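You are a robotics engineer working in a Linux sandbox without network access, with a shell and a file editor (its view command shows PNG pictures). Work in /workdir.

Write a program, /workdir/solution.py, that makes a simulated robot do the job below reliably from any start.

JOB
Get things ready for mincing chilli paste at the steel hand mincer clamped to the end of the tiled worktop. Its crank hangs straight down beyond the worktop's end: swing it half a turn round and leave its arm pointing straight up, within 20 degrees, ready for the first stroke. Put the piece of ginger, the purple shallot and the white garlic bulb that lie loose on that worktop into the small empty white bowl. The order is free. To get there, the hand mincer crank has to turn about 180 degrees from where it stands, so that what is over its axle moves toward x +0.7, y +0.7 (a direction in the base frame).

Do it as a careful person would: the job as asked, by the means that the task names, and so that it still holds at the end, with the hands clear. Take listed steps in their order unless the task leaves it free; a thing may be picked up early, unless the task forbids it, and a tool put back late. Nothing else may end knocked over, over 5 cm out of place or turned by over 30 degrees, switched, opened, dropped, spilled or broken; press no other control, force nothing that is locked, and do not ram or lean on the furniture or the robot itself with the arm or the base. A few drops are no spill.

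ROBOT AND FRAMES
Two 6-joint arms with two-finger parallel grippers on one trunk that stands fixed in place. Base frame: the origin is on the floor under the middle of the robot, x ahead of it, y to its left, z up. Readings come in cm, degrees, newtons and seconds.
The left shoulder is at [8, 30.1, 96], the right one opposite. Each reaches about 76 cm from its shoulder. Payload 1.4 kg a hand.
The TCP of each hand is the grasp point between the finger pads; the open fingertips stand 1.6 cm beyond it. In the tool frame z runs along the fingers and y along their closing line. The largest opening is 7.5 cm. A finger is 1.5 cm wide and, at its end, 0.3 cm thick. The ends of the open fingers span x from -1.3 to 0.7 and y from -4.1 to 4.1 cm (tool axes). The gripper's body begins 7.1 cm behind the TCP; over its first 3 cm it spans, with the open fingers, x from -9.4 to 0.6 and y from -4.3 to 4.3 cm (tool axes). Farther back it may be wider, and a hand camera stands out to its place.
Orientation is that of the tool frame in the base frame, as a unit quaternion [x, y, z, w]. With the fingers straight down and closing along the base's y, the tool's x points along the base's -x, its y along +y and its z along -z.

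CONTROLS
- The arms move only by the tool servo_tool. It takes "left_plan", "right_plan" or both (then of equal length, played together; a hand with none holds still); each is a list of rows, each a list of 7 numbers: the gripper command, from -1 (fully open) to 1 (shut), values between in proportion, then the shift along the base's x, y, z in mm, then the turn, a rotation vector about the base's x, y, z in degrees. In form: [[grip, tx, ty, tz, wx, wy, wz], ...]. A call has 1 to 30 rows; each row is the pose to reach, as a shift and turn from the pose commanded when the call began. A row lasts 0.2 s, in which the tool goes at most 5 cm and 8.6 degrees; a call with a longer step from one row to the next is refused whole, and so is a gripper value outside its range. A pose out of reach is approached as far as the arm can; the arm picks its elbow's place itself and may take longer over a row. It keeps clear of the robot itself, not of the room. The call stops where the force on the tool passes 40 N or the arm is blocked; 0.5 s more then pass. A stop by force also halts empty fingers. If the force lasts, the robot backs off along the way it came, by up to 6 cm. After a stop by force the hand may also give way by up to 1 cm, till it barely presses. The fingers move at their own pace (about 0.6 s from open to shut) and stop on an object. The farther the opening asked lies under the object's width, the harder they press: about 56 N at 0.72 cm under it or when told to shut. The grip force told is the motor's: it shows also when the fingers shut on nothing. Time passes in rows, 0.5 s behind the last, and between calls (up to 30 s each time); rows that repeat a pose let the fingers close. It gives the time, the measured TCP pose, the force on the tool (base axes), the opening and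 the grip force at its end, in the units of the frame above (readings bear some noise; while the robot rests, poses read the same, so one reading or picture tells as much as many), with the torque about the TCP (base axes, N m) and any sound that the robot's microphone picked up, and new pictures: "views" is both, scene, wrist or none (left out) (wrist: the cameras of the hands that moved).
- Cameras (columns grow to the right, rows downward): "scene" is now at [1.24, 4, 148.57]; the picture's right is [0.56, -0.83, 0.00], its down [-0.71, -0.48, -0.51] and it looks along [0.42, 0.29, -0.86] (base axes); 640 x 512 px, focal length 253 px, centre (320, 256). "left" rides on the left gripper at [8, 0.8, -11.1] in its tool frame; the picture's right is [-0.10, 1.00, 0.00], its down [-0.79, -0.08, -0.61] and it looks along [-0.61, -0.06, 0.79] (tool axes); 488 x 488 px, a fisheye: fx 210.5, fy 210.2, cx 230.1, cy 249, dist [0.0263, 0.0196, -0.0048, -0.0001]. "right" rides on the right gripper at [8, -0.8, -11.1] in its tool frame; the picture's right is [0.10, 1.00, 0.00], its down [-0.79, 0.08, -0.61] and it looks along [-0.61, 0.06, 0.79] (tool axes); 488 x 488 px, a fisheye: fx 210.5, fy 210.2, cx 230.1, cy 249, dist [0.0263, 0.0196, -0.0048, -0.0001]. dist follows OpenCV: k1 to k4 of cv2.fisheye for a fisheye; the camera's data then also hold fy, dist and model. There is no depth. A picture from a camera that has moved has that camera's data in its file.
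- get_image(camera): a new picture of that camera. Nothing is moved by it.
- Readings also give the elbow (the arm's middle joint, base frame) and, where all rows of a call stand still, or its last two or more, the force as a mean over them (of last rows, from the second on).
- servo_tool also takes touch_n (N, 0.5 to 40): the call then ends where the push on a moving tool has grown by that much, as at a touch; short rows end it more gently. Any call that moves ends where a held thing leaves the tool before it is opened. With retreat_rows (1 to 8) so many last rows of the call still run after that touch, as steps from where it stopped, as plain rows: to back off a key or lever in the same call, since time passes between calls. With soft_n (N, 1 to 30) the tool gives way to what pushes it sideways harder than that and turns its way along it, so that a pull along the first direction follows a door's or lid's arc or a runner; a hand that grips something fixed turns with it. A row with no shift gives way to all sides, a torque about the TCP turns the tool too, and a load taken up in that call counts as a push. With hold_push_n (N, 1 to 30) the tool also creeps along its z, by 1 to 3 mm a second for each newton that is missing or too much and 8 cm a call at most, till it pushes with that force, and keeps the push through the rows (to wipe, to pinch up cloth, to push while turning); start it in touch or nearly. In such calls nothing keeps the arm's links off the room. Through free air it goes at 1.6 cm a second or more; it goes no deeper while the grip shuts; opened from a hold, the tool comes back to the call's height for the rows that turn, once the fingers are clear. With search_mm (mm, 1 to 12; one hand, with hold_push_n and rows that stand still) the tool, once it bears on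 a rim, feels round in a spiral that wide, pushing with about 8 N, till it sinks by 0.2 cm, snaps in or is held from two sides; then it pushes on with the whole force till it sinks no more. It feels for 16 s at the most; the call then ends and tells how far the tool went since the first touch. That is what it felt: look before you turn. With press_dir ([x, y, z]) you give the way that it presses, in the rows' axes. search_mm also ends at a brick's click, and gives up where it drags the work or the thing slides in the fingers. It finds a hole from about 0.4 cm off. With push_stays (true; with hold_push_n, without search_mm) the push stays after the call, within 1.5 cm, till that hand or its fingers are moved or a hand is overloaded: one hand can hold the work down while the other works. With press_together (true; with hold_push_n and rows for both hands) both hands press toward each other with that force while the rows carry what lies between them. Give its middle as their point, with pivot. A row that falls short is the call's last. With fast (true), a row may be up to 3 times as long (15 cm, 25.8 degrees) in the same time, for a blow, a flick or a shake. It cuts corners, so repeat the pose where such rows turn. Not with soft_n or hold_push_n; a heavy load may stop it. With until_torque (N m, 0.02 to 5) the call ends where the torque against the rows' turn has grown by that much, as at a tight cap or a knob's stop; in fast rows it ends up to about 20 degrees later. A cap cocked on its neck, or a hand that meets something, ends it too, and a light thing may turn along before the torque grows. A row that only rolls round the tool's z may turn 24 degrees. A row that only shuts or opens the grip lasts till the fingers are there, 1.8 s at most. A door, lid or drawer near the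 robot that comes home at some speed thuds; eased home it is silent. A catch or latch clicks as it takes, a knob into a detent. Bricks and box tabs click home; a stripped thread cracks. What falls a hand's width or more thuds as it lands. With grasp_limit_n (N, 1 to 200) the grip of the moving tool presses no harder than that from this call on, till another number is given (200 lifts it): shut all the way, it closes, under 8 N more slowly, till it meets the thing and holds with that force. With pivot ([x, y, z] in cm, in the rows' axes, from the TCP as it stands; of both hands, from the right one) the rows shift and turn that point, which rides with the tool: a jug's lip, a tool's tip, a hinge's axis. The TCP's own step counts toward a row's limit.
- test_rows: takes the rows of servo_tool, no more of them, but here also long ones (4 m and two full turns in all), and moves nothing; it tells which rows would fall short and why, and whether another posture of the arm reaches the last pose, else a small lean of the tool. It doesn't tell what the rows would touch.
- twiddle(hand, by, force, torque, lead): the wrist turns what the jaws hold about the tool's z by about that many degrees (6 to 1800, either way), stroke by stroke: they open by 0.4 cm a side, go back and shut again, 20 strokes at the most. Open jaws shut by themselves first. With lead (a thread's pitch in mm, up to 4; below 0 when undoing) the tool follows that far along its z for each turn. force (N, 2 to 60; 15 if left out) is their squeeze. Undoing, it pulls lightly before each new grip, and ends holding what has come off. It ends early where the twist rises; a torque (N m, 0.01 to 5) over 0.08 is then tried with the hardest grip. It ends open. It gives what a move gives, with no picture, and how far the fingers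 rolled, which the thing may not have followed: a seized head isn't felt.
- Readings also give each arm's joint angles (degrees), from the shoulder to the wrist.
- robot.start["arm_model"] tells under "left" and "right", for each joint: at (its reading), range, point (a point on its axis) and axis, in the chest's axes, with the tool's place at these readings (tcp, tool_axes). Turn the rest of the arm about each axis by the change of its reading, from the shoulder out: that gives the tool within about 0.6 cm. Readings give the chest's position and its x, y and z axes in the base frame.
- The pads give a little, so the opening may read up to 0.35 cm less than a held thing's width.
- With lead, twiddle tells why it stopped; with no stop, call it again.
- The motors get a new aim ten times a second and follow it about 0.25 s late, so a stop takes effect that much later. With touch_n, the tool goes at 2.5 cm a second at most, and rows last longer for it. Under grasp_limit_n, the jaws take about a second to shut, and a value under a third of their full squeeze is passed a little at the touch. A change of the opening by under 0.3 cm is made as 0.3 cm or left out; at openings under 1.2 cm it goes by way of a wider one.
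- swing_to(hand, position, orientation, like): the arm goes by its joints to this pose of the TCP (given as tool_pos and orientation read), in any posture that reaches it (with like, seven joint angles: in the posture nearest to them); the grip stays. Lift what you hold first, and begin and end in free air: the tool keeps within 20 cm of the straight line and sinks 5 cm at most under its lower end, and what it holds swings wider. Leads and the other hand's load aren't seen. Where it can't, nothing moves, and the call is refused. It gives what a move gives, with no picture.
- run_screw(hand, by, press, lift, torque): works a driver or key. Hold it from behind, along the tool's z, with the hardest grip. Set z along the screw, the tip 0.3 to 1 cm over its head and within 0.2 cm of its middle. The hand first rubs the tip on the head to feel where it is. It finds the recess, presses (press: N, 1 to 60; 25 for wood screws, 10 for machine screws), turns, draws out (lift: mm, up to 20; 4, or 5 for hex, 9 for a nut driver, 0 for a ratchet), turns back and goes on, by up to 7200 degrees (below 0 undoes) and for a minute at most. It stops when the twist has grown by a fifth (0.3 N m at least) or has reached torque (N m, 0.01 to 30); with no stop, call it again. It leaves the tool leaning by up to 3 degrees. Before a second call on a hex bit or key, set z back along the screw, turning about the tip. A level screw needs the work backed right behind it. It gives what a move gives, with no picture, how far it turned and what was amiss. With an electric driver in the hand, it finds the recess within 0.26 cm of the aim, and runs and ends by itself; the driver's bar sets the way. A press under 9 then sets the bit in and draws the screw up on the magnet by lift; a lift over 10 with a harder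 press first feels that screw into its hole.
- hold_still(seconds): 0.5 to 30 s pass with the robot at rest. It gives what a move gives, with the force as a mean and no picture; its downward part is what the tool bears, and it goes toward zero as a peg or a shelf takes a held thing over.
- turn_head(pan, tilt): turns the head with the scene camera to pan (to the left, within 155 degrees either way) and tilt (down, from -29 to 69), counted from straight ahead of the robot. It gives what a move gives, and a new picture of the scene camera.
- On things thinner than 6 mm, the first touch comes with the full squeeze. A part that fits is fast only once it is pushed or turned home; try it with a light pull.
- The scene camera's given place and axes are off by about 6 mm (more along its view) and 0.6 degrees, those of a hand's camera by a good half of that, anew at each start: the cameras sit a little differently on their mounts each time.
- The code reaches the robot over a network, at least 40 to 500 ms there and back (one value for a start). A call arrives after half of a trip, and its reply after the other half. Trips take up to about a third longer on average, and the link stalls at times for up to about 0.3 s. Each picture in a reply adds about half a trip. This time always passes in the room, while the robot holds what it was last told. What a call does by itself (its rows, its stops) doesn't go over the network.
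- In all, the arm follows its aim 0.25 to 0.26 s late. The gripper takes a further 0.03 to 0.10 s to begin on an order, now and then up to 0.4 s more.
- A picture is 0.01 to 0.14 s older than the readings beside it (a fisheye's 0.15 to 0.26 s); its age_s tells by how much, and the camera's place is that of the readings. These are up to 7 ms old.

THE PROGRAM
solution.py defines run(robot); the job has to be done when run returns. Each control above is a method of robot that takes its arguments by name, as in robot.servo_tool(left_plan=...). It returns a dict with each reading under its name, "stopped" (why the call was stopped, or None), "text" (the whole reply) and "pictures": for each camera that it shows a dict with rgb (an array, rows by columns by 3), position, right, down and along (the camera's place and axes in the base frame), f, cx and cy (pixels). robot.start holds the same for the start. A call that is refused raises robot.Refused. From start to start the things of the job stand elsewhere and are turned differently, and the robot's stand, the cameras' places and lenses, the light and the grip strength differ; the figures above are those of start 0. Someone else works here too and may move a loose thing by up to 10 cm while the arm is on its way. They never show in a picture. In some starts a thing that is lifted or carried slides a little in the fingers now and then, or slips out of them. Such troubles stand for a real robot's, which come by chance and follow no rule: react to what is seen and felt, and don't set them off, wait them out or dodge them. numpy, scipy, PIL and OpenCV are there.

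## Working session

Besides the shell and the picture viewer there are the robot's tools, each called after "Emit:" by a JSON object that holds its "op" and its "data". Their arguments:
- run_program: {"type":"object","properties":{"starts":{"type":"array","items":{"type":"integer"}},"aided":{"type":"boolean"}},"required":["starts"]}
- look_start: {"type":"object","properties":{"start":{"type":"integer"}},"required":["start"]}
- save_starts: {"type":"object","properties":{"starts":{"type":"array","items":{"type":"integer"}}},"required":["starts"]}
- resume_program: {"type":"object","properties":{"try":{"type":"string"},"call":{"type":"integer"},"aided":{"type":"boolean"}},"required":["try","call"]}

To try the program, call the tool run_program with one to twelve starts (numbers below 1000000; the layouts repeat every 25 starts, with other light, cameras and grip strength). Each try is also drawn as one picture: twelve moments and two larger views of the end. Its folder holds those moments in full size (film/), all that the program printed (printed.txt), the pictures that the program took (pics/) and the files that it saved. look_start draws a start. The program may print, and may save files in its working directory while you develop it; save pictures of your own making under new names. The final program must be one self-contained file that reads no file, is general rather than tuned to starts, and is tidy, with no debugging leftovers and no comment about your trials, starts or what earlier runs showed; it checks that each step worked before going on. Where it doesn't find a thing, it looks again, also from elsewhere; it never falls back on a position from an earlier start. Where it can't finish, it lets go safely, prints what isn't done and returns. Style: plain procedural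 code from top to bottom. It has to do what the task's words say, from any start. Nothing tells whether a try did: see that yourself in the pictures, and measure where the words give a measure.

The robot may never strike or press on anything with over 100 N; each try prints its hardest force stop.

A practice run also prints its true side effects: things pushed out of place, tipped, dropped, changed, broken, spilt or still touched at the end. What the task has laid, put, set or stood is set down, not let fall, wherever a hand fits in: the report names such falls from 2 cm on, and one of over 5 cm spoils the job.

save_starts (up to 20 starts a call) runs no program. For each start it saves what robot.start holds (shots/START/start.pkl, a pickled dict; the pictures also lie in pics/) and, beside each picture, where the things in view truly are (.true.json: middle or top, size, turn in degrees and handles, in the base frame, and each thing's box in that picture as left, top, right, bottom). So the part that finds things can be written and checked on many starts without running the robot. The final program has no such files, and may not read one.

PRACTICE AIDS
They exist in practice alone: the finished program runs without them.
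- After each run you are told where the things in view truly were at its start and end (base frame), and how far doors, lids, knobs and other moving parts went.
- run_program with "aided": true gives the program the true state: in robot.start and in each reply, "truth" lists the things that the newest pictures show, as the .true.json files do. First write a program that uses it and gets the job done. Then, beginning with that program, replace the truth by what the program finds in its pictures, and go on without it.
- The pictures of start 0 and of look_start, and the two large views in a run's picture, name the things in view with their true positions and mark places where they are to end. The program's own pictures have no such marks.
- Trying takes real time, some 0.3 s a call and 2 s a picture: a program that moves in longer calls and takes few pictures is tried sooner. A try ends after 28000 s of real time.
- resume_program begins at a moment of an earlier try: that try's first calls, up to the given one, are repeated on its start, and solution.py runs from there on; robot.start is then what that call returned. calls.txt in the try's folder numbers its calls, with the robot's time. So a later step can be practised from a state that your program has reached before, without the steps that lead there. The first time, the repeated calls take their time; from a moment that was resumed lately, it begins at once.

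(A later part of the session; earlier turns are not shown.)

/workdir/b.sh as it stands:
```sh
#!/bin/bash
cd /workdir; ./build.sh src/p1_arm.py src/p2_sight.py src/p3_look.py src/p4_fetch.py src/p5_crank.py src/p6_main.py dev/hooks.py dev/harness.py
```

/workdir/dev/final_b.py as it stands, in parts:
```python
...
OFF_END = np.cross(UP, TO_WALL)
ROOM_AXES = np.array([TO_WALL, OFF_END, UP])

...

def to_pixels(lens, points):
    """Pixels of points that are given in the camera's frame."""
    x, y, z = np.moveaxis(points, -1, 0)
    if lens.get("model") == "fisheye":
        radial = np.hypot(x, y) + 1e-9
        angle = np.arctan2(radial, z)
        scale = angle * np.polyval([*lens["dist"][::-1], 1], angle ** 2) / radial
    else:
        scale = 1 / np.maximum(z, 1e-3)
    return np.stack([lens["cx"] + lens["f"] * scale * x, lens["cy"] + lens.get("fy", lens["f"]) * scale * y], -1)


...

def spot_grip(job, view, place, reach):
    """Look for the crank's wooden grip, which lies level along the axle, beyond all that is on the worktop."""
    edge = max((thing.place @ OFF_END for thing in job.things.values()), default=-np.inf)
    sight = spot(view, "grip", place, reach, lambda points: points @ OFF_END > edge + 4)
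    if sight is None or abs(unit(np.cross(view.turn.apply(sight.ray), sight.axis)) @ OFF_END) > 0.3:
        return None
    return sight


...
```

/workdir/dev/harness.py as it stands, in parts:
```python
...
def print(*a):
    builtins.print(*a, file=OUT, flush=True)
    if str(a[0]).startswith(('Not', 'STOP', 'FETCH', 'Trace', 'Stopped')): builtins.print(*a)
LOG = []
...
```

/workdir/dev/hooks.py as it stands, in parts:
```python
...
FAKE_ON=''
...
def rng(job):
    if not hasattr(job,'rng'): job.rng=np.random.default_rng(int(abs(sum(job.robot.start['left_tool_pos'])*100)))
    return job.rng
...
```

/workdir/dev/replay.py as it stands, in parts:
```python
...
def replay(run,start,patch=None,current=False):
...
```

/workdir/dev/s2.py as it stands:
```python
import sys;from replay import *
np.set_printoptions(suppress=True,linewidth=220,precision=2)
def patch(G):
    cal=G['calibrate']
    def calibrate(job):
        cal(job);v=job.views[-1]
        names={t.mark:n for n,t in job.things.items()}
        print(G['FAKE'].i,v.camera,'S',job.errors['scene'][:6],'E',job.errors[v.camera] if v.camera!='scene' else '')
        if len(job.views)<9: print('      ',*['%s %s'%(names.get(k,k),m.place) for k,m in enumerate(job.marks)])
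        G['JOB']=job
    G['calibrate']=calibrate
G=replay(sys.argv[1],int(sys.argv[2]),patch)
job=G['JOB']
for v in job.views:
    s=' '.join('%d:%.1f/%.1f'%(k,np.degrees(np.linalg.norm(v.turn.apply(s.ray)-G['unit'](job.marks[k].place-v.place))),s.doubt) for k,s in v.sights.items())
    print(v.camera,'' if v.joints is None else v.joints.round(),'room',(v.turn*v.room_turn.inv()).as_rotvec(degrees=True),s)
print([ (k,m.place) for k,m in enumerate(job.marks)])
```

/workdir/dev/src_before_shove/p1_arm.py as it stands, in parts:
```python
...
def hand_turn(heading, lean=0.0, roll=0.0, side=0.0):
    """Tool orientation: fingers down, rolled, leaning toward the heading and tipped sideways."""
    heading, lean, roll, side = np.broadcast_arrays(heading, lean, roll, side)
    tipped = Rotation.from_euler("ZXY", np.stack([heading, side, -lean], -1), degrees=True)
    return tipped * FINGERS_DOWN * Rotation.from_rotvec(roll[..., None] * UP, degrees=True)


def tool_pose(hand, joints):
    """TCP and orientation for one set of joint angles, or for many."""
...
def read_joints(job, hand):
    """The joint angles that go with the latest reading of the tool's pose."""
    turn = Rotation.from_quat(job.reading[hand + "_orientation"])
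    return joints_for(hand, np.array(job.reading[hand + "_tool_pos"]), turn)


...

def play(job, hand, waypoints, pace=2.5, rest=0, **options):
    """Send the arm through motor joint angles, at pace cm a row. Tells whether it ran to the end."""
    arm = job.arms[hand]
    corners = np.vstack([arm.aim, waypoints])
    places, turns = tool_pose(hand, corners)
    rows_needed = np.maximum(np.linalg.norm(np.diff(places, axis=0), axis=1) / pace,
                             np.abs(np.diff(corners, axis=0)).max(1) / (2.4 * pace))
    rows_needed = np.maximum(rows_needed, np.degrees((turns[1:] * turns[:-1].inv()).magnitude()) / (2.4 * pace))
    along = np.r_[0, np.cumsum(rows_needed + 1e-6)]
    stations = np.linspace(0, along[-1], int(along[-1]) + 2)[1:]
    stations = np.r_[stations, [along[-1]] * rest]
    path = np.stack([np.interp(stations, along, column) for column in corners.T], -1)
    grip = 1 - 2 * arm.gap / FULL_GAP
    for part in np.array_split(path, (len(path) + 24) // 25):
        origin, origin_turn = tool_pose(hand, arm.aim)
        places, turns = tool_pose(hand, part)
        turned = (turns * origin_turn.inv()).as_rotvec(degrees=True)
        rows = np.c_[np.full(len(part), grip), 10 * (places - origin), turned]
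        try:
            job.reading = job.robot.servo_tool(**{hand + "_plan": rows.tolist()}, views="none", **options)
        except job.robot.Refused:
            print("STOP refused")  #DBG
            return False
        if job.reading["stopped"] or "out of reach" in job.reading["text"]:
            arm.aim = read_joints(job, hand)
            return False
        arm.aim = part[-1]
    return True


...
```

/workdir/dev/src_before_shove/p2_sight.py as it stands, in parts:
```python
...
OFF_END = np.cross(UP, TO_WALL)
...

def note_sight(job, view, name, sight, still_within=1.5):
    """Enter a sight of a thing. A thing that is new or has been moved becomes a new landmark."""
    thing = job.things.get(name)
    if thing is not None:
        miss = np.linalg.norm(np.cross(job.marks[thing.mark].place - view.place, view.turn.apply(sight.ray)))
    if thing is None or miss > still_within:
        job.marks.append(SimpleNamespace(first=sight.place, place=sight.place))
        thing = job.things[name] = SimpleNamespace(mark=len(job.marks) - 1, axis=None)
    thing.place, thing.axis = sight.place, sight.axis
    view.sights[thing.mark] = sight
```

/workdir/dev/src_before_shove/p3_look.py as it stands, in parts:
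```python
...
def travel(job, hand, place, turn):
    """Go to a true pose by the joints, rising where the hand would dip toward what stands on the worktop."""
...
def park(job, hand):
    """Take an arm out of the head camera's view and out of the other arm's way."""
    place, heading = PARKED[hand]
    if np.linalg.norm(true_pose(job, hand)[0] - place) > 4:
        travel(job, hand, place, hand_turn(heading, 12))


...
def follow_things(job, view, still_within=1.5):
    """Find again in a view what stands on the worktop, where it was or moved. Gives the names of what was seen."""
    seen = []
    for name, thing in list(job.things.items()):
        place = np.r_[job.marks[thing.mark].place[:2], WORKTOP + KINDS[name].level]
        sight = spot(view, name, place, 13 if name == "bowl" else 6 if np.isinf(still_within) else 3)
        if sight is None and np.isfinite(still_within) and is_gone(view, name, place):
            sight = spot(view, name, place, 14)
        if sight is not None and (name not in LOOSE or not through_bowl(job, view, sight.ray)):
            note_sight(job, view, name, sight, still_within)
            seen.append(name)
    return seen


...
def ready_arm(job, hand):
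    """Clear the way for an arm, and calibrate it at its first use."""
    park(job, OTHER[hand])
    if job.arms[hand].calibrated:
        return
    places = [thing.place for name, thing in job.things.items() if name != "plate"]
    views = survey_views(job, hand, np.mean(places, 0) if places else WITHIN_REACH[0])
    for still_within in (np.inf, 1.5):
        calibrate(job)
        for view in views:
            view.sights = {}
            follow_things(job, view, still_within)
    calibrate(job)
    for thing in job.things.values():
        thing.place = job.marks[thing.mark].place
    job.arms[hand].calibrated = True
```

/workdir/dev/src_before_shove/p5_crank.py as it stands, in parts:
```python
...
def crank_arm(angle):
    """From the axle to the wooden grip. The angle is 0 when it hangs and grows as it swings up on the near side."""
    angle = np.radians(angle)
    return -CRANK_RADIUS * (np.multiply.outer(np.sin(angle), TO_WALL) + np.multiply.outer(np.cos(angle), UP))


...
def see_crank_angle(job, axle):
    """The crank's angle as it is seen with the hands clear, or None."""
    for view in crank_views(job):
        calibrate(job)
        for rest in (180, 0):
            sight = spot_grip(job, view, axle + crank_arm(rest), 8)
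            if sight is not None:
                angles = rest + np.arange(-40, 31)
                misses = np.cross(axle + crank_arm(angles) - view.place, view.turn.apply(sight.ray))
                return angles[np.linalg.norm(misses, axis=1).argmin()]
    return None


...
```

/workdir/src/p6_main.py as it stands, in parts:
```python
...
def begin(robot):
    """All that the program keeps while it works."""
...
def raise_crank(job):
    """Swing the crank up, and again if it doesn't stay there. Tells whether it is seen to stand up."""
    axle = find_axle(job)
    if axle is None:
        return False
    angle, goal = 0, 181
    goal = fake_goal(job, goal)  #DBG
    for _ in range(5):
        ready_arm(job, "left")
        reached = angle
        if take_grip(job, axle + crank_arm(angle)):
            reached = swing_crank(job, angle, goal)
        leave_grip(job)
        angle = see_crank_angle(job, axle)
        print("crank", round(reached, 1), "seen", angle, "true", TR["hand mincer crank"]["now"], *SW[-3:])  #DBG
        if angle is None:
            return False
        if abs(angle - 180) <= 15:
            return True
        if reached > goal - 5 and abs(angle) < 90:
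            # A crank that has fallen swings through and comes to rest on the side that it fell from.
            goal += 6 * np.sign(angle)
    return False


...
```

```bash
cd /workdir/dev; python3 s2.py 033 1421
```

```text
2 scene S [ 0.51  0.72 -0.09  0.    0.    0.  ] E 
      
12 right S [ 0.51  0.72 -0.09  0.    0.    0.  ] E [ 0.08 -0.11 -0.07 -0.1   0.31 -0.08  0.45  0.59  0.81  1.06  1.64 -0.78]
       bowl [58.05  2.   79.45] plate [64.73 24.18 76.1 ] ginger [43.26 15.18 75.2 ] garlic [47.42  6.53 75.6 ] shallot [50.8  13.45 75.3 ]
12 right S [ 0.54  0.69 -0.08 -0.08 -0.09  0.25] E [ 0.1   0.04 -0.04 -0.12  0.32 -0.13  0.11  0.37 -0.18  2.21  1.51 -1.01]
       bowl [58.08  2.29 79.47] plate [64.71 24.09 76.09] ginger [43.65 15.39 75.2 ] garlic [47.62  6.76 75.56] shallot [51.01 13.62 75.32]
12 right S [ 0.54  0.69 -0.08 -0.08 -0.09  0.24] E [ 0.1   0.03 -0.04 -0.12  0.32 -0.13  0.12  0.39 -0.18  2.19  1.51 -1.  ]
       bowl [58.07  2.3  79.47] plate [64.71 24.11 76.09] ginger [43.64 15.39 75.2 ] garlic [47.61  6.77 75.56] shallot [51.   13.62 75.31]
23 left S [ 0.54  0.69 -0.08 -0.08 -0.09  0.24] E [-0.01  0.2   0.22 -0.2   0.03 -0.39  0.24 -1.15 -1.59 -2.12 -1.47  1.57]
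       bowl [58.07  2.3  79.47] plate [64.71 24.11 76.09] ginger [43.64 15.39 75.2 ] garlic [47.61  6.77 75.56] shallot [51.   13.62 75.31]
23 left S [ 0.77  0.72 -0.08 -0.02 -0.79  0.15] E [-0.44  0.09  0.24 -0.19 -0.06 -0.37 -1.96 -3.11  3.07 -4.48 -2.31 -0.28]
       bowl [59.56  2.27 79.5 ] plate [66.35 24.52 76.07] ginger [44.72 15.48 75.23] garlic [48.95  6.89 75.51] shallot [52.38 13.79 75.28]
23 left S [ 0.76  0.72 -0.09 -0.02 -0.77  0.16] E [-0.42  0.09  0.24 -0.19 -0.06 -0.36 -1.97 -3.15  3.09 -4.46 -2.31 -0.28]
       bowl [59.53  2.26 79.51] plate [66.25 24.52 76.07] ginger [44.7  15.48 75.23] garlic [48.94  6.88 75.51] shallot [52.36 13.78 75.28]
27 right S [ 0.74  0.7  -0.08 -0.05 -0.55  0.07] E [ 0.38  0.04  0.05 -0.14  0.39 -0.34 -0.56  1.15 -1.66  2.59  1.34 -1.65]
       bowl [59.22  2.23 79.52] plate [65.95 24.57 76.08] ginger [44.35 15.51 75.26] garlic [48.56  6.86 75.47] shallot [52.01 13.79 75.26]
31 right S [ 0.73  0.69 -0.08 -0.06 -0.54  0.1 ] E [ 0.37  0.06  0.06 -0.15  0.38 -0.3  -0.54  1.27 -1.68  2.47  1.33 -1.62]
35 right S [ 0.72  0.68 -0.08 -0.09 -0.51  0.12] E [ 0.38  0.06  0.07 -0.15  0.38 -0.27 -0.44  1.22 -1.61  2.43  1.34 -1.51]
42 right S [ 0.65  0.61 -0.07 -0.21 -0.27  0.05] E [ 0.3   0.03  0.04 -0.14  0.37 -0.25  0.1   0.58 -0.71  2.25  1.45 -0.92]
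STOP-REACH 48 ["right hand out of reach, approached as far as the arm can: row 1 (row 1: the arm can't take that pose from this posture; short by 0.0 cm and 3.0 degrees)"]
54 right S [ 0.63  0.58 -0.06 -0.27 -0.22  0.03] E [ 0.27 -0.01  0.02 -0.13  0.35 -0.21  0.27  0.49 -0.69  2.34  1.49 -0.77]
58 left S [ 0.63  0.57 -0.06 -0.28 -0.23  0.03] E [-0.56  0.03  0.23 -0.19 -0.09 -0.28 -2.16 -5.76  6.08 -4.67 -2.37 -0.58]
62 left S [ 0.64  0.57 -0.06 -0.28 -0.26  0.01] E [-0.46  0.09  0.24 -0.2  -0.08 -0.25 -2.12 -5.79  5.75 -4.27 -2.33 -0.64]
FETCH FAILED garlic
73 scene S [ 0.62  0.67 -0.1  -0.41 -0.29  0.01] E 
76 left S [ 0.65  0.68 -0.12 -0.36 -0.52  0.09] E [-0.34  0.07  0.16 -0.17 -0.06 -0.21 -2.09 -5.88  5.84 -4.43 -2.34 -0.61]
80 left S [ 0.66  0.69 -0.12 -0.3  -0.63  0.12] E [-0.33  0.05  0.16 -0.17 -0.04 -0.25 -2.04 -5.25  5.35 -4.59 -2.26 -0.57]
FETCH FAILED shallot
91 scene S [ 0.64  0.73 -0.12 -0.35 -0.67  0.12] E 
94 right S [ 0.64  0.74 -0.12 -0.3  -0.97 -0.14] E [ 0.48  0.05  0.15 -0.17  0.37 -0.09 -0.19  0.62 -1.46  2.75  1.45 -1.14]
98 right S [ 0.64  0.73 -0.11 -0.36 -0.95 -0.12] E [ 0.45  0.06  0.17 -0.17  0.36 -0.08 -0.17  0.62 -1.53  2.87  1.47 -1.18]
105 right S [ 0.64  0.73 -0.12 -0.37 -0.96 -0.11] E [ 0.44  0.07  0.18 -0.18  0.36 -0.08 -0.12  0.65 -1.6   2.92  1.5  -1.18]
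112 right S [ 0.64  0.74 -0.11 -0.29 -0.86  0.12] E [ 0.37  0.07  0.22 -0.19  0.34 -0.1  -0.26  0.8  -1.71  2.93  1.44 -1.28]
125 right S [ 0.64  0.74 -0.11 -0.29 -0.8   0.17] E [ 0.34  0.03  0.23 -0.19  0.32 -0.09 -0.25  0.88 -1.85  3.04  1.42 -1.27]
129 left S [ 0.64  0.75 -0.11 -0.22 -0.97  0.2 ] E [-0.41  0.1  -0.08  0.   -0.16  0.19 -1.95 -3.93  3.88 -4.18 -2.25 -0.12]
133 left S [ 0.64  0.76 -0.1  -0.18 -1.1   0.23] E [-0.44  0.09 -0.09 -0.02 -0.14  0.07 -1.74 -3.33  3.35 -4.23 -2.06  0.06]
140 left S [ 0.64  0.77 -0.1  -0.11 -1.18  0.33] E [-0.46  0.04 -0.11 -0.02 -0.13  0.01 -1.68 -2.85  3.11 -4.54 -1.99  0.1 ]
149 left S [ 0.64  0.78 -0.09 -0.09 -1.46  0.2 ] E [-0.52  0.09 -0.11 -0.09 -0.08 -0.41 -1.33 -1.94  1.7  -3.9  -1.79  0.4 ]
160 left S [ 0.64  0.79 -0.09 -0.07 -1.53  0.18] E [-0.5   0.11 -0.08 -0.1  -0.06 -0.47 -1.28 -1.58  1.26 -3.77 -1.76  0.38]
162 scene S [ 0.62  0.8  -0.09 -0.09 -1.55  0.18] E 
164 scene S [ 0.6   0.79 -0.1  -0.06 -1.61  0.17] E 
167 left S [ 0.6   0.79 -0.1  -0.04 -1.61  0.17] E [-0.48  0.1  -0.09 -0.09 -0.05 -0.47 -1.31 -1.59  1.27 -3.81 -1.77  0.34]
171 left S [ 0.6   0.79 -0.1  -0.03 -1.62  0.16] E [-0.42  0.09 -0.1  -0.09 -0.04 -0.47 -1.33 -1.62  1.32 -3.89 -1.79  0.35]
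174 left S [ 0.6   0.79 -0.1  -0.04 -1.64  0.16] E [-0.4   0.07 -0.11 -0.09 -0.03 -0.47 -1.32 -1.64  1.37 -3.95 -1.82  0.38]
177 left S [ 0.6   0.79 -0.1  -0.05 -1.65  0.16] E [-0.41  0.06 -0.12 -0.08 -0.03 -0.47 -1.3  -1.63  1.36 -3.95 -1.81  0.4 ]
208 scene S [ 0.61  0.78 -0.11 -0.04 -1.64  0.16] E 
scene  room [0.04 0.01 0.03] 0:0.2/0.3 1:0.1/0.3 2:0.1/0.3 3:0.2/0.3 4:0.1/0.3
right [ 47.  38.  74.  57.   1. -79.] room [ 0.   -0.04 -0.09] 0:1.2/0.3 1:0.7/0.3 3:0.9/0.3 4:0.7/0.3
right [ 42.  16. 101.  38.   0.  -0.] room [ 0.16  0.11 -0.55] 1:0.1/0.4 3:0.2/0.3 4:0.3/0.3
right [ 36.  26. 102.  17.  -3.  80.] room [ 1.06 -0.69 -0.36] 0:0.5/0.4 1:0.3/0.3 2:0.3/0.4 3:0.2/0.3 4:0.5/0.3
left [-30.  39.  72.  58.  -1.  79.] room [ 0.2   1.   -0.51] 0:0.1/0.3 2:0.2/0.4 3:0.4/0.3 4:0.2/0.3
left [-25.  17. 101.  38.  -0.   0.] room [-0.67  0.8  -0.42] 0:0.6/0.4 1:0.6/0.3 2:0.7/0.4 3:0.8/0.3 4:0.5/0.3
left [-19.  26. 102.  17.   3. -80.] room [-0.38  0.19  0.11] 0:0.3/0.4 2:0.6/0.4 3:0.1/0.3 4:0.2/0.3
right [53. 52. 66. 23. 11. 18.] room [-0.21  0.26 -0.17] 0:0.7/0.5 2:0.5/0.6 3:0.3/0.4 4:0.4/0.3
right [53. 57. 67. 17. 11. 18.] room [-0.01 -0.   -0.31] 2:0.8/0.6 3:0.4/0.4 4:0.6/0.4
right [53. 61. 67. 13. 11. 18.] room [-0.29 -0.3  -0.36] 2:1.2/0.7 3:0.3/0.4
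right [31. 57. 49. 30. -1. 11.] room [ 0.06 -0.19 -0.31] 0:1.2/0.4 1:0.4/0.3 4:0.9/0.3
right [31. 50. 65. 21. -1. 11.] room [ 0.24 -0.05 -0.42] 0:2.8/0.4 1:0.4/0.3 3:1.4/0.4 4:0.5/0.3
left [-26.  59.  53.  64.   2.  -4.] room [-0.35  0.64 -0.46] 5:0.1/0.4 6:0.3/0.3 7:0.2/0.3
left [-27.  49.  79.  32.   1.  -4.] room [-0.22  0.25 -0.55] 5:0.1/0.5 6:0.3/0.4 7:0.2/0.4
scene  room [ 0.04 -0.03  0.  ] 0:0.5/0.3 8:0.2/0.3 9:0.0/0.3 10:0.1/0.3
left [-12.  59.  55.  71.   2. -86.] room [-0.21  0.86 -0.15] 11:1.7/0.5 9:0.2/0.4 10:0.4/0.4
left [-15.  64.  53.  67.  -5. -88.] room [ 0.38  0.25 -0.02] 9:0.3/0.4 10:0.2/0.4
scene  room [ 0.05 -0.02  0.02] 11:0.4/0.3 8:0.1/0.3 9:0.0/0.3 10:0.1/0.3
right [46. 54. 62. 39. 19. 42.] room [ 0.27  0.16 -0.69] 9:0.9/0.4 10:0.8/0.3
right [46. 56. 65. 34. 19. 43.] room [ 0.43  0.12 -0.51] 9:0.8/0.4 10:1.4/0.5
right [45. 63. 61. 32. 20. 42.] room [ 0.16  0.22 -0.69] 9:0.7/0.4
right [ 27.  47.  72.  24. -23. -46.] room [-0.33 -0.47 -0.18] 11:0.5/0.4 10:0.5/0.3
right [ 27.  45.  72.  24. -23. -46.] room [-0.23 -0.5   0.03] 11:2.6/0.4 8:0.5/0.4 10:0.9/0.3
left [-16.  59.  52.  69.  -4. -53.] room [0.62 0.27 0.1 ] 11:0.8/0.4 10:0.5/0.4
left [-18.  59.  60.  55. -11. -54.] room [ 0.55  0.07 -0.02] 11:0.6/0.6 10:0.5/0.4
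left [-18.  60.  65.  49. -11. -54.] room [-0.32  1.93  2.72] 10:0.7/0.4
left [-31.  60.  49.  32. -23. -24.] room [ 0.1  -0.52 -0.55] 11:0.6/0.4 8:0.6/0.5
left [-31.  61.  50.  31. -23. -24.] room [-0.16 -0.3  -0.2 ] 11:1.2/0.5 8:0.5/0.5
scene  room [ 0.07 -0.03  0.05] 11:0.1/0.3 8:0.1/0.3
scene  room [ 0.01 -0.07 -0.09] 
left [  2.  -2.  97.  53. -24. -30.] room [0.17 0.15 0.  ] 
left [  12.   24.  146.  -52.  -30. -103.] room [-0.2   0.13  0.2 ] 
left [  16.   52.  133.  -68.  -27. -102.] room [-0.21  0.18  0.02] 
left [  20.   54.  121.  -60.  -24. -100.] room [-0.12 -0.05 -0.03] 
scene  room [-0.03  0.   -0.06] 
[(0, array([60.07,  2.29, 79.37])), (1, array([67.  , 24.61, 76.  ])), (2, array([45.19, 15.62, 75.64])), (3, array([49.35,  7.03, 75.59])), (4, array([52.78, 13.94, 75.31])), (5, array([67.6 , 24.63, 76.1 ])), (6, array([49.73,  6.93, 75.57])), (7, array([53.31, 13.84, 75.28])), (8, array([67.31, 24.54, 76.12])), (9, array([49.59,  6.8 , 75.4 ])), (10, array([53.13, 13.83, 75.31])), (11, array([59.32,  0.92, 79.86]))]
```

```bash
cd /workdir/dev; cat ev.py; echo ------; cat ev2.py; echo -----; cat lib.py | head -40; cat > s3.py <<'E'
import sys;from replay import *
import cv2
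np.set_printoptions(suppress=True,linewidth=220,precision=2)
ims=[]
def patch(G):
    sg=G['spot_grip']
    def spot_grip(job,view,place,reach):
        s=sg(job,view,place,reach)
        if view.camera=='scene' and s is not None:
            px=G['to_pixels'](view.lens,s.ray);c=px.round().astype(int)
            im=cv2.resize(np.ascontiguousarray(view.lens['rgb'])[c[1]-50:c[1]+50,c[0]-50:c[0]+50],None,fx=4,fy=4,interpolation=cv2.INTER_CUBIC)
            cv2.circle(im,(int((px[0]-c[0]+50.5)*4),int((px[1]-c[1]+50.5)*4)),3,(0,255,0),-1);ims.append(im)
            print(G['FAKE'].i,view.info,s.score,s.place@G['ROOM_AXES'].T,view.lens['f'])
        return s
    G['spot_grip']=spot_grip
for s in sys.argv[2:]: replay(sys.argv[1],int(s),patch)
while len(ims)%4: ims.append(ims[0]*0)
cv2.imwrite('/workdir/dev/m.png',np.vstack([np.hstack(ims[i:i+4]) for i in range(0,len(ims),4)])[...,::-1])
E
python3 s3.py 033 2623 1421
```

```text
import sys,glob,pickle,collections
from multiprocessing import Pool
exec(open('../src/p1_arm.py').read()+open('../src/p2_sight.py').read())
cv2.setNumThreads(1)
TN={'bowl':'sauce bowl','plate':'plastic dish','grip':'hand mincer crank'}
import os
FILL=float(os.environ.get('FILL',0.1))
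def mkview(v):
    rgb=v['lens']['rgb'];hidden=np.unpackbits(v['nan'])[:rgb[...,0].size].reshape(rgb.shape[:2])>0
    c=colours_of(rgb,hidden)
    if FILL>1:
        red,green,blue=np.moveaxis(np.log(rgb.astype(np.float32)+6),-1,0)
        c=cv2.GaussianBlur(np.dstack([red-green,green-blue,green]),(0,0),0.7);c[hidden|(cv2.dilate(rgb.max(2),np.ones((2,2),np.uint8))>252)]=np.nan
    return SimpleNamespace(camera=v['camera'],lens=v['lens'],colour=c)
def one(f):
    V,rec=pickle.load(open(f,'rb'));out=[];W={}
    for n,r in enumerate(rec):
        if r['name'] not in NAMES: continue
        v=V[r['v']]
        if r['v'] not in W: W={r['v']:mkview(v)}
        w=W[r['v']];w.place,w.turn=r['place'],r['turn'];name=r['name']
        sg=spot(w,name,r['middle'],r['reach'],None if r['mode']=='free' else lambda p:1,np.r_[r['middle'][:2],79.45] if r['mode']=='in' else None)
        t=v['TR'].get(TN.get(name,name));miss=np.nan
        if sg is not None and t:
            T=np.array(t['handles'][0] if name=='grip' else t['centre'])
            if KINDS[name].dish: T[2]=WORKTOP+KINDS[name].level
            miss=np.linalg.norm(np.cross(T-w.place,w.turn.apply(sg.ray)))
        out.append(dict(f=f,n=n,i=v['i'],name=name,mode=r['mode'],cam='scene' if w.camera=='scene' else 'hand',reach=r['reach'],ok=sg is not None,miss=miss,score=w.score,info=w.info))
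    return out
NAMES=sys.argv[1].split(',')
if __name__=='__main__':
    with Pool(2) as P: O=sum(P.map(one,sorted(glob.glob('/tmp/sp/*.pkl'))),[])
    pickle.dump(O,open('/tmp/O.pkl','wb'));G=collections.defaultdict(list)
    for o in O: G[o['name'],o['mode'],o['cam']].append(o)
    for k in sorted(G):
        g=[o['score'] for o in G[k] if o['ok'] and o['miss']<2.8];b=[o for o in G[k] if o['ok'] and not o['miss']<2.8];m=[o['score'] or 0 for o in G[k] if not o['ok']]
        print(*k,'good',len(g),np.percentile(g,[0,5,25,50]).round(2) if g else '','none',len(m),'(>.6: %d)'%sum(x>.6 for x in m),'BAD',[(o['f'][8:-4],o['i'],round(float(o['score']),2),round(float(o['miss']),1)) for o in b][:7],len(b))
------
import sys;sys.argv=['','garlic']
from ev import *
from mos import mosaic,lab,save
O=pickle.load(open('/tmp/O.pkl','rb'));ims=[]
sel=[o for o in O if o['name']=='garlic' and o['mode']=='in' and o['cam']=='hand' and (o['score']<0.62 or not o['ok'])][:8]+[o for o in O if o['name']=='garlic' and o['mode']=='free' and o['miss']>3][:1]
for o in sel:
    V,rec=pickle.load(open(o['f'],'rb'));r=rec[o['n']];v=V[r['v']];w=mkview(v);w.place,w.turn=r['place'],r['turn']
    B=np.r_[v['TR']['sauce bowl']['centre'][:2],78];P=grid_around(B,10,0.1)
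    col=w.colour-ground_colour(w,B,13);c=sample(w,col,P)
    a=np.nan_to_num(sample(w,w.lens['rgb'].astype(np.float32),P)).astype(np.uint8)
    sg=spot(w,'garlic',r['middle'],r['reach'],None if r['mode']=='free' else lambda p:1)
    if sg: q=(meet_plane(w,sg.ray,B)-B)*10+100;cv2.circle(a,(int(q[0]),int(q[1])),4,(255,0,0),1)
    g=lambda x:np.dstack([np.clip(np.nan_to_num(x)*255,0,255)]*3).astype(np.uint8)
    ims.append(np.vstack([lab(a,'%.2f %d'%(o['score'],o['ok'])),g(likeness(c,'garlic')),g(c[...,0]/0.15),g((c[...,0]-0.6*c[...,1])/0.08+0.2)]))
save('/tmp/a.png',np.hstack(ims))
-----
import json,pickle,glob,numpy as np,cv2
from scipy.spatial.transform import Rotation as Rot
def load(path):
    p=json.load(open(path+'.json')); p={k:(np.array(v) if isinstance(v,list) else v) for k,v in p.items()}
    p['rgb']=cv2.imread(path+'.png')[:,:,::-1].copy(); return p
def axes(p): return np.array([p['right'],p['down'],p['along']],float)
def project(p,P):
    q=(np.asarray(P,float)-p['position'])@axes(p).T
    if p.get('model')=='fisheye':
        r=np.hypot(q[...,0],q[...,1]); th=np.arctan2(r,q[...,2]); k=p['dist']
        d=th*(1+k[0]*th**2+k[1]*th**4+k[2]*th**6+k[3]*th**8)/np.maximum(r,1e-9)
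        return np.stack([p['cx']+p['f']*d*q[...,0],p['cy']+p['fy']*d*q[...,1]],-1)
    z=np.maximum(q[...,2],1e-3)
    return np.stack([p['cx']+p['f']*q[...,0]/z,p['cy']+p['f']*q[...,1]/z],-1)
def ray(p,uv):
    uv=np.asarray(uv,float)
    x=(uv[...,0]-p['cx'])/p['f']; y=(uv[...,1]-p['cy'])/p.get('fy',p['f'])
    if p.get('model')=='fisheye':
        d=np.hypot(x,y); th=d.copy(); k=p['dist']
        for _ in range(10): th=d/(1+k[0]*th**2+k[1]*th**4+k[2]*th**6+k[3]*th**8)
        s=np.sin(th)/np.maximum(d,1e-9); v=np.stack([x*s,y*s,np.cos(th)],-1)
    else:
        v=np.stack([x,y,np.ones_like(x)],-1); v/=np.linalg.norm(v,axis=-1,keepdims=True)
    return v@axes(p)
def onz(p,uv,z):
    v=ray(p,uv); t=(z-p['position'][2])/v[...,2]; return p['position']+v*t[...,None]
def top(p,z,x0,x1,y0,y1,s):
    X,Y=np.meshgrid(np.arange(x1,x0,-1/s),np.arange(y1,y0,-1/s),indexing='ij')
    uv=project(p,np.stack([X,Y,np.full_like(X,z)],-1)).astype(np.float32)
    return cv2.remap(p['rgb'],uv[...,0],uv[...,1],cv2.INTER_CUBIC)
def save(n,im): cv2.imwrite(n,im[:,:,::-1])
def tri(obs):
    A=np.zeros((3,3));b=np.zeros(3)
    for p,uv in obs:
        v=ray(p,np.array(uv,float));M=np.eye(3)-np.outer(v,v);A+=M;b+=M@p['position']
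    return np.linalg.solve(A,b)
U=np.array([.7071,.7071,0]);A=np.array([-.7071,.7071,0])
116 (0.47, 0.0) 0.76714194 [77.8 -9.2 77.4] 303.3
158 (1.13, 0.0) 0.6120977 [79.59 -6.76 99.4 ] 303.3
181 (0.55, 0.0) 0.685142 [76.29 -8.96 77.4 ] 303.3
222 (0.5, 0.0) 0.72746986 [79.68 -9.27 77.4 ] 303.3
267 (1.13, 0.0) 0.6051798 [79.4  -6.75 99.4 ] 303.3
290 (0.45, 0.0) 0.7585058 [76.28 -9.29 77.4 ] 303.3
Not done: the crank is not seen to point up.
STOP-REACH 48 ["right hand out of reach, approached as far as the arm can: row 1 (row 1: the arm can't take that pose from this posture; short by 0.0 cm and 3.0 degrees)"]
FETCH FAILED garlic
FETCH FAILED shallot
208 (1.03, 0.0) 0.585253 [81.37 -2.78 99.4 ] 312.7
```

View /workdir/dev/m.png

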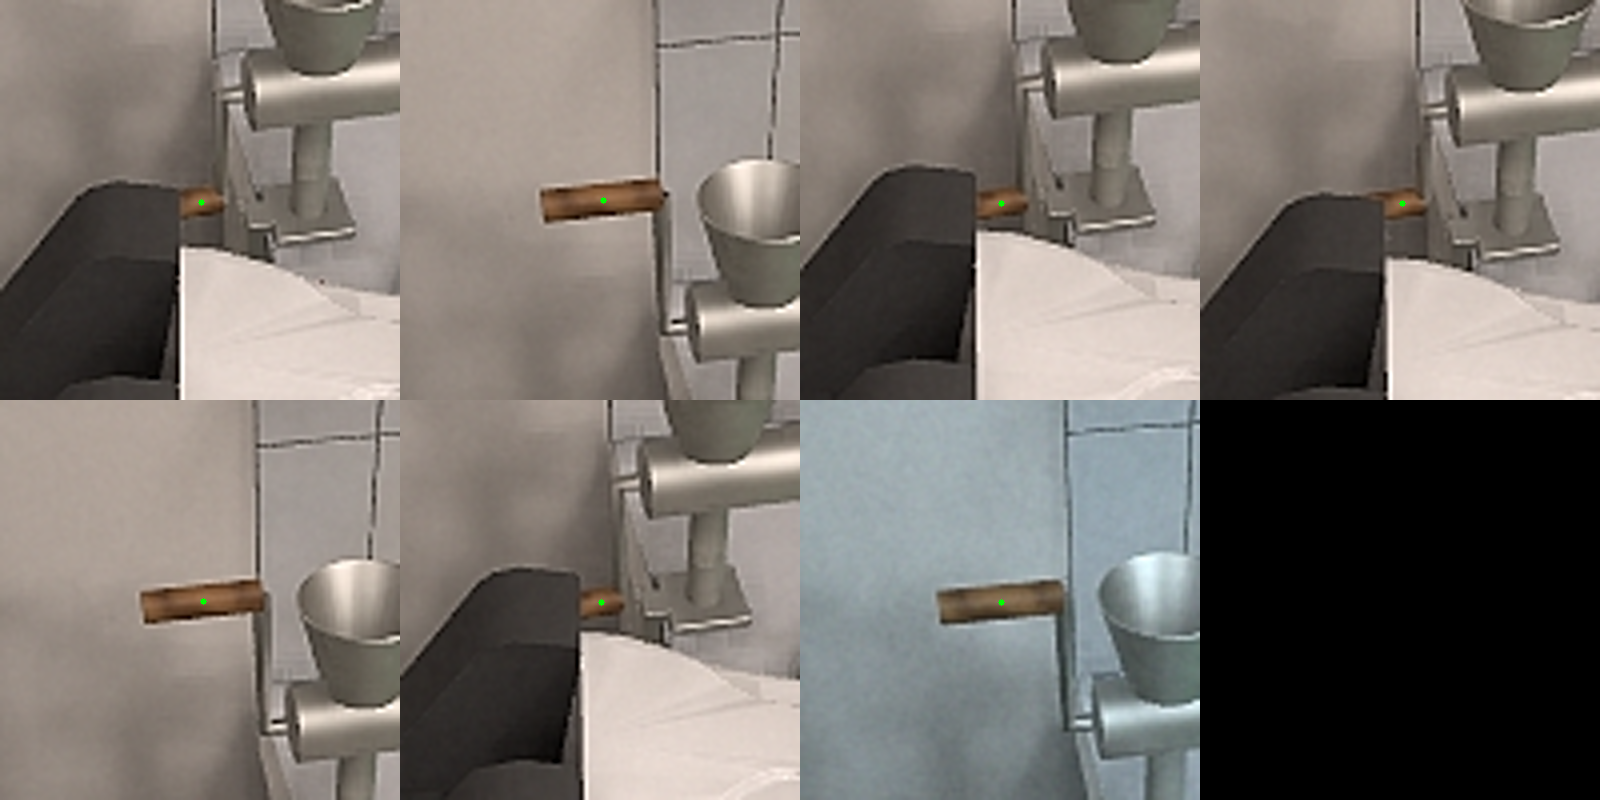

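```bash
cd /workdir; cat build.sh; cat > dev/x3.py <<'E'
def run(robot):
    np.set_printoptions(suppress=True,precision=2,linewidth=200)
    job = begin(robot)
    def show(t):
        a=job.arms['right'];print(t,job.reading['clock'],'lag',a.aim-read_joints(job,'right'),tool_pose('right',a.aim)[0]-job.reading['right_tool_pos'],job.reading['stopped'],[l for l in job.reading['text'].split('\n') if 'reach' in l or 'swing' in l][:2])
    def sync():
        a=job.arms['right'];p,t=tool_pose('right',a.aim)
        try: job.reading=robot.swing_to(hand='right',position=p.tolist(),orientation=t.as_quat().tolist())
        except robot.Refused as e: print('refused',e)
    park(job,'right');show('park')
    sync();show('swing same')
    play(job,'right',[job.arms['right'].aim]);show('hold')
    home=job.arms['right'].aim.copy()
    for k in range(2):
        travel(job,'right',[40,-20,95],hand_turn(10,20));show('out')
        play(job,'right',[home]);show('back')
    job.arms['right'].aim=home+[2,2,-4,3,0,0];play(job,'right',[home]);show('desynced')
    sync();show('swing')
    for k in range(2):
        travel(job,'right',[40,-20,95],hand_turn(10,20));show('out')
        play(job,'right',[home]);show('back')
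    rows=[[-1,40*k,0,0,0,0,0] for k in range(1,13)]
    job.reading=robot.servo_tool(right_plan=rows,views='none');show('far')
    job.reading=robot.servo_tool(right_plan=[[-1,-30*k,0,0,0,0,0] for k in range(1,8)],views='none');show('back 21')
    sync();show('swing')
    travel(job,'right',[40,-20,95],hand_turn(10,20));show('out')
    play(job,'right',[home]);show('back')
    print(job.reading['right_joint angles'],read_joints(job,'right'))
E
cat src/p1_arm.py src/p2_sight.py src/p3_look.py src/p4_fetch.py src/p5_crank.py src/p6_main.py | grep -v '#DBG' > solution.py; cat dev/x3.py >> solution.py; grep -n "swing_to" -r dev/*.py | head
```

```text
#!/bin/bash
# usage: build.sh files...   (concatenates into solution.py)
cd /workdir; cat "$@" > solution.py; python3 -m py_compile solution.py && wc -l solution.py
dev/x3.py:8:        try: job.reading=robot.swing_to(hand='right',position=p.tolist(),orientation=t.as_quat().tolist())
```

Emit:
{"op": "run_program", "data": {"starts": [1421], "aided": true}}

```text
start 1421: the program ran to its end; ended at 32 s after 18 calls; force stops 0; side effects: none; picture: runs/034_start1421/film.png
truly, at the start (base frame, cm): hand mincer crank middle [58.4, 53.3, 79.6], turned to 0.0 degrees (shut 0.0, open 360.0); ginger middle [43.8, 15.6, 75.2], turned -143.0 degrees; sauce bowl middle [58.9, 2.6, 76.7], turned 30.0 degrees; shallot middle [51.8, 14.1, 75.4], turned 124.0 degrees; garlic middle [48.4, 7.3, 75.8], turned 136.0 degrees; chilli middle [53.6, 33.8, 74.4], turned 6.0 degrees; chilli middle [53.2, 28.5, 74.5], turned 165.0 degrees; chilli middle [58.5, 38.0, 74.5], turned -109.0 degrees; chilli middle [63.1, 27.2, 75.2], turned -150.0 degrees; chilli middle [65.6, 26.3, 75.3], turned 40.0 degrees
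truly, at the end (base frame, cm): hand mincer crank middle [58.4, 53.3, 79.6], turned to 0.0 degrees (shut 0.0, open 360.0); ginger middle [43.8, 15.6, 75.2], turned -143.0 degrees; sauce bowl middle [58.9, 2.6, 76.7], turned 30.0 degrees; shallot middle [51.8, 14.1, 75.4], turned 124.0 degrees; garlic middle [48.4, 7.3, 75.8], turned 136.0 degrees; chilli middle [53.6, 33.8, 74.4], turned 6.0 degrees; chilli middle [53.2, 28.5, 74.5], turned 165.0 degrees; chilli middle [58.5, 38.0, 74.5], turned -109.0 degrees; chilli middle [63.1, 27.2, 75.2], turned -150.0 degrees; chilli middle [65.6, 26.3, 75.3], turned 40.0 degrees
truly, parts that move: hand mincer crank turns from 0 (shut) to 360 (open) degrees: 0 at the start, 0 to 0 on the way, 0 at the end
park 3.4 lag [ 0.03 -0.49  0.58 -0.44 -0.31 -0.05] [-0.05  0.11 -0.07] None []
swing same 4.1 lag [-0.05 -0.46  0.55 -0.46 -0.22 -0.14] [-0.04  0.04 -0.07] None []
hold 4.9 lag [ 0.03 -0.42  0.27 -0.22 -0.2  -0.06] [-0.02  0.07  0.04] None []
out 6.9 lag [ 0.08  0.46 -0.67  0.06  0.39  0.03] [0.29 0.02 0.07] None []
back 9.0 lag [-0.03 -0.41  0.56  0.06 -0.17  0.22] [-0.26  0.11 -0.1 ] None []
out 11.0 lag [ 0.13  0.71 -0.46 -0.69  0.29  0.43] [ 0.47  0.17 -0.13] None []
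back 13.2 lag [-0.59 -0.1   0.03  0.45 -0.39 -0.44] [-0.23 -0.12  0.02] None []
desynced 13.9 lag [ 1.58  1.3  -3.4   2.58 -0.34 -0.23] [0.51 0.63 1.02] None []
swing 14.7 lag [ 0.3   0.08 -0.22  0.12 -0.21 -0.02] [0.08 0.17 0.07] None []
out 16.7 lag [ 0.05  0.33 -0.18 -0.57  0.3  -0.11] [ 0.32  0.03 -0.06] None []
back 18.9 lag [-0.45 -0.42  0.2   0.45 -0.27 -0.31] [-0.31 -0.07  0.06] None []
out 20.8 lag [ 0.03  0.4  -0.69 -0.02  0.27 -0.12] [0.33 0.03 0.12] None []
back 23.0 lag [-0.38 -0.12 -0.03  0.45 -0.6  -0.33] [-0.18  0.03  0.05] None []
far 24.8 lag [ -5.7  -57.91  78.59 -16.77  -0.89  -5.66] [-23.85   0.05  -0.37] None ['right hand out of reach, approached as far as the arm can: row 6 (row 6: joint 4 at its end (1 is at the shoulder); short by 1.1 cm and 0.0 degrees)']
back 21 26.7 lag [-0.92 -4.07  3.37  0.73 -0.55 -0.98] [-1.9   0.07  0.06] None []
swing 27.5 lag [-0.14 -0.23  0.33  0.37 -0.3  -0.24] [-0.29  0.07 -0.07] None []
out 29.5 lag [ 0.28  0.31 -0.26 -0.34  0.33 -0.  ] [ 0.23  0.15 -0.02] None []
back 31.6 lag [ 0.07 -0.19 -0.02  0.55 -0.26  0.09] [-0.21  0.16  0.07] None []
[-11.9, -9.2, 0.0, 110.1, 67.1, 87.8, -11.7] [-11.92  -9.26 110.09  67.07  -2.18 -11.69]
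```

```bash
cd /workdir; cp -r src dev/src_final_b; python3 - <<'E'
import re
def sub(f,a,b):
    s=open(f).read();assert s.count(a)==1,(f,a,s.count(a));open(f,'w').write(s.replace(a,b))
sub('src/p1_arm.py','''def play(job, hand, waypoints''','''def stay_put(job, hand):
    """Command the pose that the arm is in. Rows count from the last command, which isn't known after a stop."""
    reading = job.reading
    job.arms[hand].aim = read_joints(job, hand)
    try:
        job.robot.swing_to(hand=hand, position=reading[hand + "_tool_pos"], orientation=reading[hand + "_orientation"],
                           like=reading[hand + "_joint angles"])
    except job.robot.Refused:
        print("STOP swing refused")  #DBG
        pass


def play(job, hand, waypoints''')
sub('src/p1_arm.py','''            arm.aim = read_joints(job, hand)
            return False
        arm.aim = part[-1]
''','''            stay_put(job, hand)
            return False
        arm.aim = part[-1]
    fake_stop(job, hand)  #DBG
''')
sub('src/p2_sight.py','''def note_sight(job, view, name, sight, still_within=1.5):
    """Enter a sight of a thing. A thing that is new or has been moved becomes a new landmark."""
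    thing = job.things.get(name)
    if thing is not None:
        miss = np.linalg.norm(np.cross(job.marks[thing.mark].place - view.place, view.turn.apply(sight.ray)))
    if thing is None or miss > still_within:
''','''def sight_miss(job, view, name, sight):
    """How far the ray of a sight passes by the thing's landmark."""
    return np.linalg.norm(np.cross(job.marks[job.things[name].mark].place - view.place, view.turn.apply(sight.ray)))


def note_sight(job, view, name, sight, still_within=1.5):
    """Enter a sight of a thing. A thing that is new or has been moved becomes a new landmark."""
    thing = job.things.get(name)
    if thing is None or sight_miss(job, view, name, sight) > still_within:
        if thing is not None: print("    MOVED", name, view.camera, round(sight_miss(job, view, name, sight), 1), round(still_within, 1))  #DBG
''')
sub('src/p3_look.py','''    seen = []
    for name, thing in list(job.things.items()):
''','''    sights = {}
    for name, thing in job.things.items():
''')
sub('src/p3_look.py','''            note_sight(job, view, name, sight, still_within)
            seen.append(name)
    return seen
''','''            sights[name] = sight
    # What all sights miss by is put down to the arm's errors, not to the things being moved.
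    misses = [sight_miss(job, view, name, sight) for name, sight in sights.items()]
    shared = min(*misses, 2.0) if len(misses) > 1 else 0
    for name, sight in sights.items():
        note_sight(job, view, name, sight, still_within + shared)
    return list(sights)
''')
sub('src/p5_crank.py','''                misses = np.cross(axle + crank_arm(angles) - view.place, view.turn.apply(sight.ray))
                return angles[np.linalg.norm(misses, axis=1).argmin()]
''','''                # A part of the grip may be hidden, so only the miss across the axle counts.
                misses = (axle + crank_arm(angles) - view.place) @ np.cross(view.turn.apply(sight.ray), OFF_END)
                return angles[np.abs(misses).argmin()]
''')
sub('src/p6_main.py','''        if abs(angle - 180) <= 15:
            return True
''','''        # A crank that is still seen aloft has stayed where it was let go, which the hand tells better than the head.
        if angle > 90 and min(abs(angle - 180), abs(reached - 180)) <= 12:
            return True
''')
s=open('dev/hooks.py').read()
s+='''
def fake_stop(job,hand):
    if 'x' in FAKE_ON and rng(job).random()<0.25:
        before=np.array(job.reading[hand+'_tool_pos']);lead=tool_pose(hand,job.arms[hand].aim)[0]-before;t=job.reading['clock']
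        stay_put(job,hand);r=LOG[-1]['r']
        print('  stay',len(LOG)-1,hand,'lead',lead,'went',np.array(r[hand+'_tool_pos'])-before,'gap',job.reading[hand+'_finger_gap'],r[hand+'_finger_gap'],'F',job.reading[hand+'_grasp_force'],r[hand+'_grasp_force'],'t %.1f'%(r['clock']-t))
'''
open('dev/hooks.py','w').write(s)
E
./b.sh; cd dev; sed -i 's/^G=replay(sys.argv\[1\],int(sys.argv\[2\]),patch)/G=replay(sys.argv[1],int(sys.argv[2]),patch,len(sys.argv)>3)/' s2.py; python3 - <<'E'
import re
s=open('replay.py').read()
s=s.replace("            s.i+=1\n","            if name=='swing_to' and s.L[s.i+1]['call']!=name: return s.L[s.i]['r']\n            s.i+=1\n")
open('replay.py','w').write(s)
E
python3 s2.py 033 1421 c | sed -n 18,30p;  python3 s2.py 033 2623 c >/dev/null; grep crank /tmp/rp/dbg.txt
```

```text
1501 solution.py
35 right S [ 0.72  0.68 -0.08 -0.09 -0.51  0.12] E [ 0.38  0.06  0.07 -0.15  0.38 -0.27 -0.44  1.22 -1.61  2.43  1.34 -1.51]
42 right S [ 0.65  0.61 -0.07 -0.21 -0.27  0.05] E [ 0.3   0.03  0.04 -0.14  0.37 -0.25  0.1   0.58 -0.71  2.25  1.45 -0.92]
STOP-REACH 48 ["right hand out of reach, approached as far as the arm can: row 1 (row 1: the arm can't take that pose from this posture; short by 0.0 cm and 3.0 degrees)"]
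STOP-REACH 49 ["right hand out of reach, approached as far as the arm can: row 1 (row 1: the arm can't take that pose from this posture; short by 0.0 cm and 3.0 degrees)"]
54 right S [ 0.63  0.58 -0.06 -0.27 -0.22  0.03] E [ 0.27 -0.01  0.02 -0.13  0.35 -0.21  0.27  0.49 -0.69  2.34  1.49 -0.77]
58 left S [ 0.73  0.75 -0.06  0.01 -0.53  0.17] E [-0.93  0.1   0.16 -0.17 -0.19 -0.42 -2.03 -2.45  2.65 -4.03 -2.05 -0.44]
62 left S [ 0.75  0.79 -0.06  0.09 -0.65  0.25] E [-1.04  0.15  0.19 -0.19 -0.2  -0.49 -1.98 -1.47  1.8  -4.07 -2.05 -0.57]
FETCH FAILED garlic
73 scene S [ 0.67  0.8  -0.09  0.08 -0.77  0.24] E 
76 left S [ 0.67  0.82 -0.09  0.15 -1.3   0.4 ] E [-0.59  0.22  0.1  -0.17 -0.12 -0.26 -1.78 -1.39  1.34 -4.15 -2.01 -0.22]
80 left S [ 0.65  0.82 -0.09  0.15 -1.64  0.37] E [-0.37  0.23  0.03 -0.13 -0.08 -0.18 -1.53 -1.29  0.98 -4.13 -1.94  0.08]
FETCH FAILED shallot
91 scene S [ 0.63  0.82 -0.1   0.14 -1.68  0.36] E 
crank 180.6 seen 191 true 0 168(0):6.1/76.8 176(0):6.7/76.9 181(0):6.8/77.0
```

```bash
cd /workdir; sed -i "s/^FAKE_ON=.*/FAKE_ON='x'/; s/PROBE=0/PROBE=1/" dev/hooks.py; ./b.sh
```

```text
1501 solution.py
```

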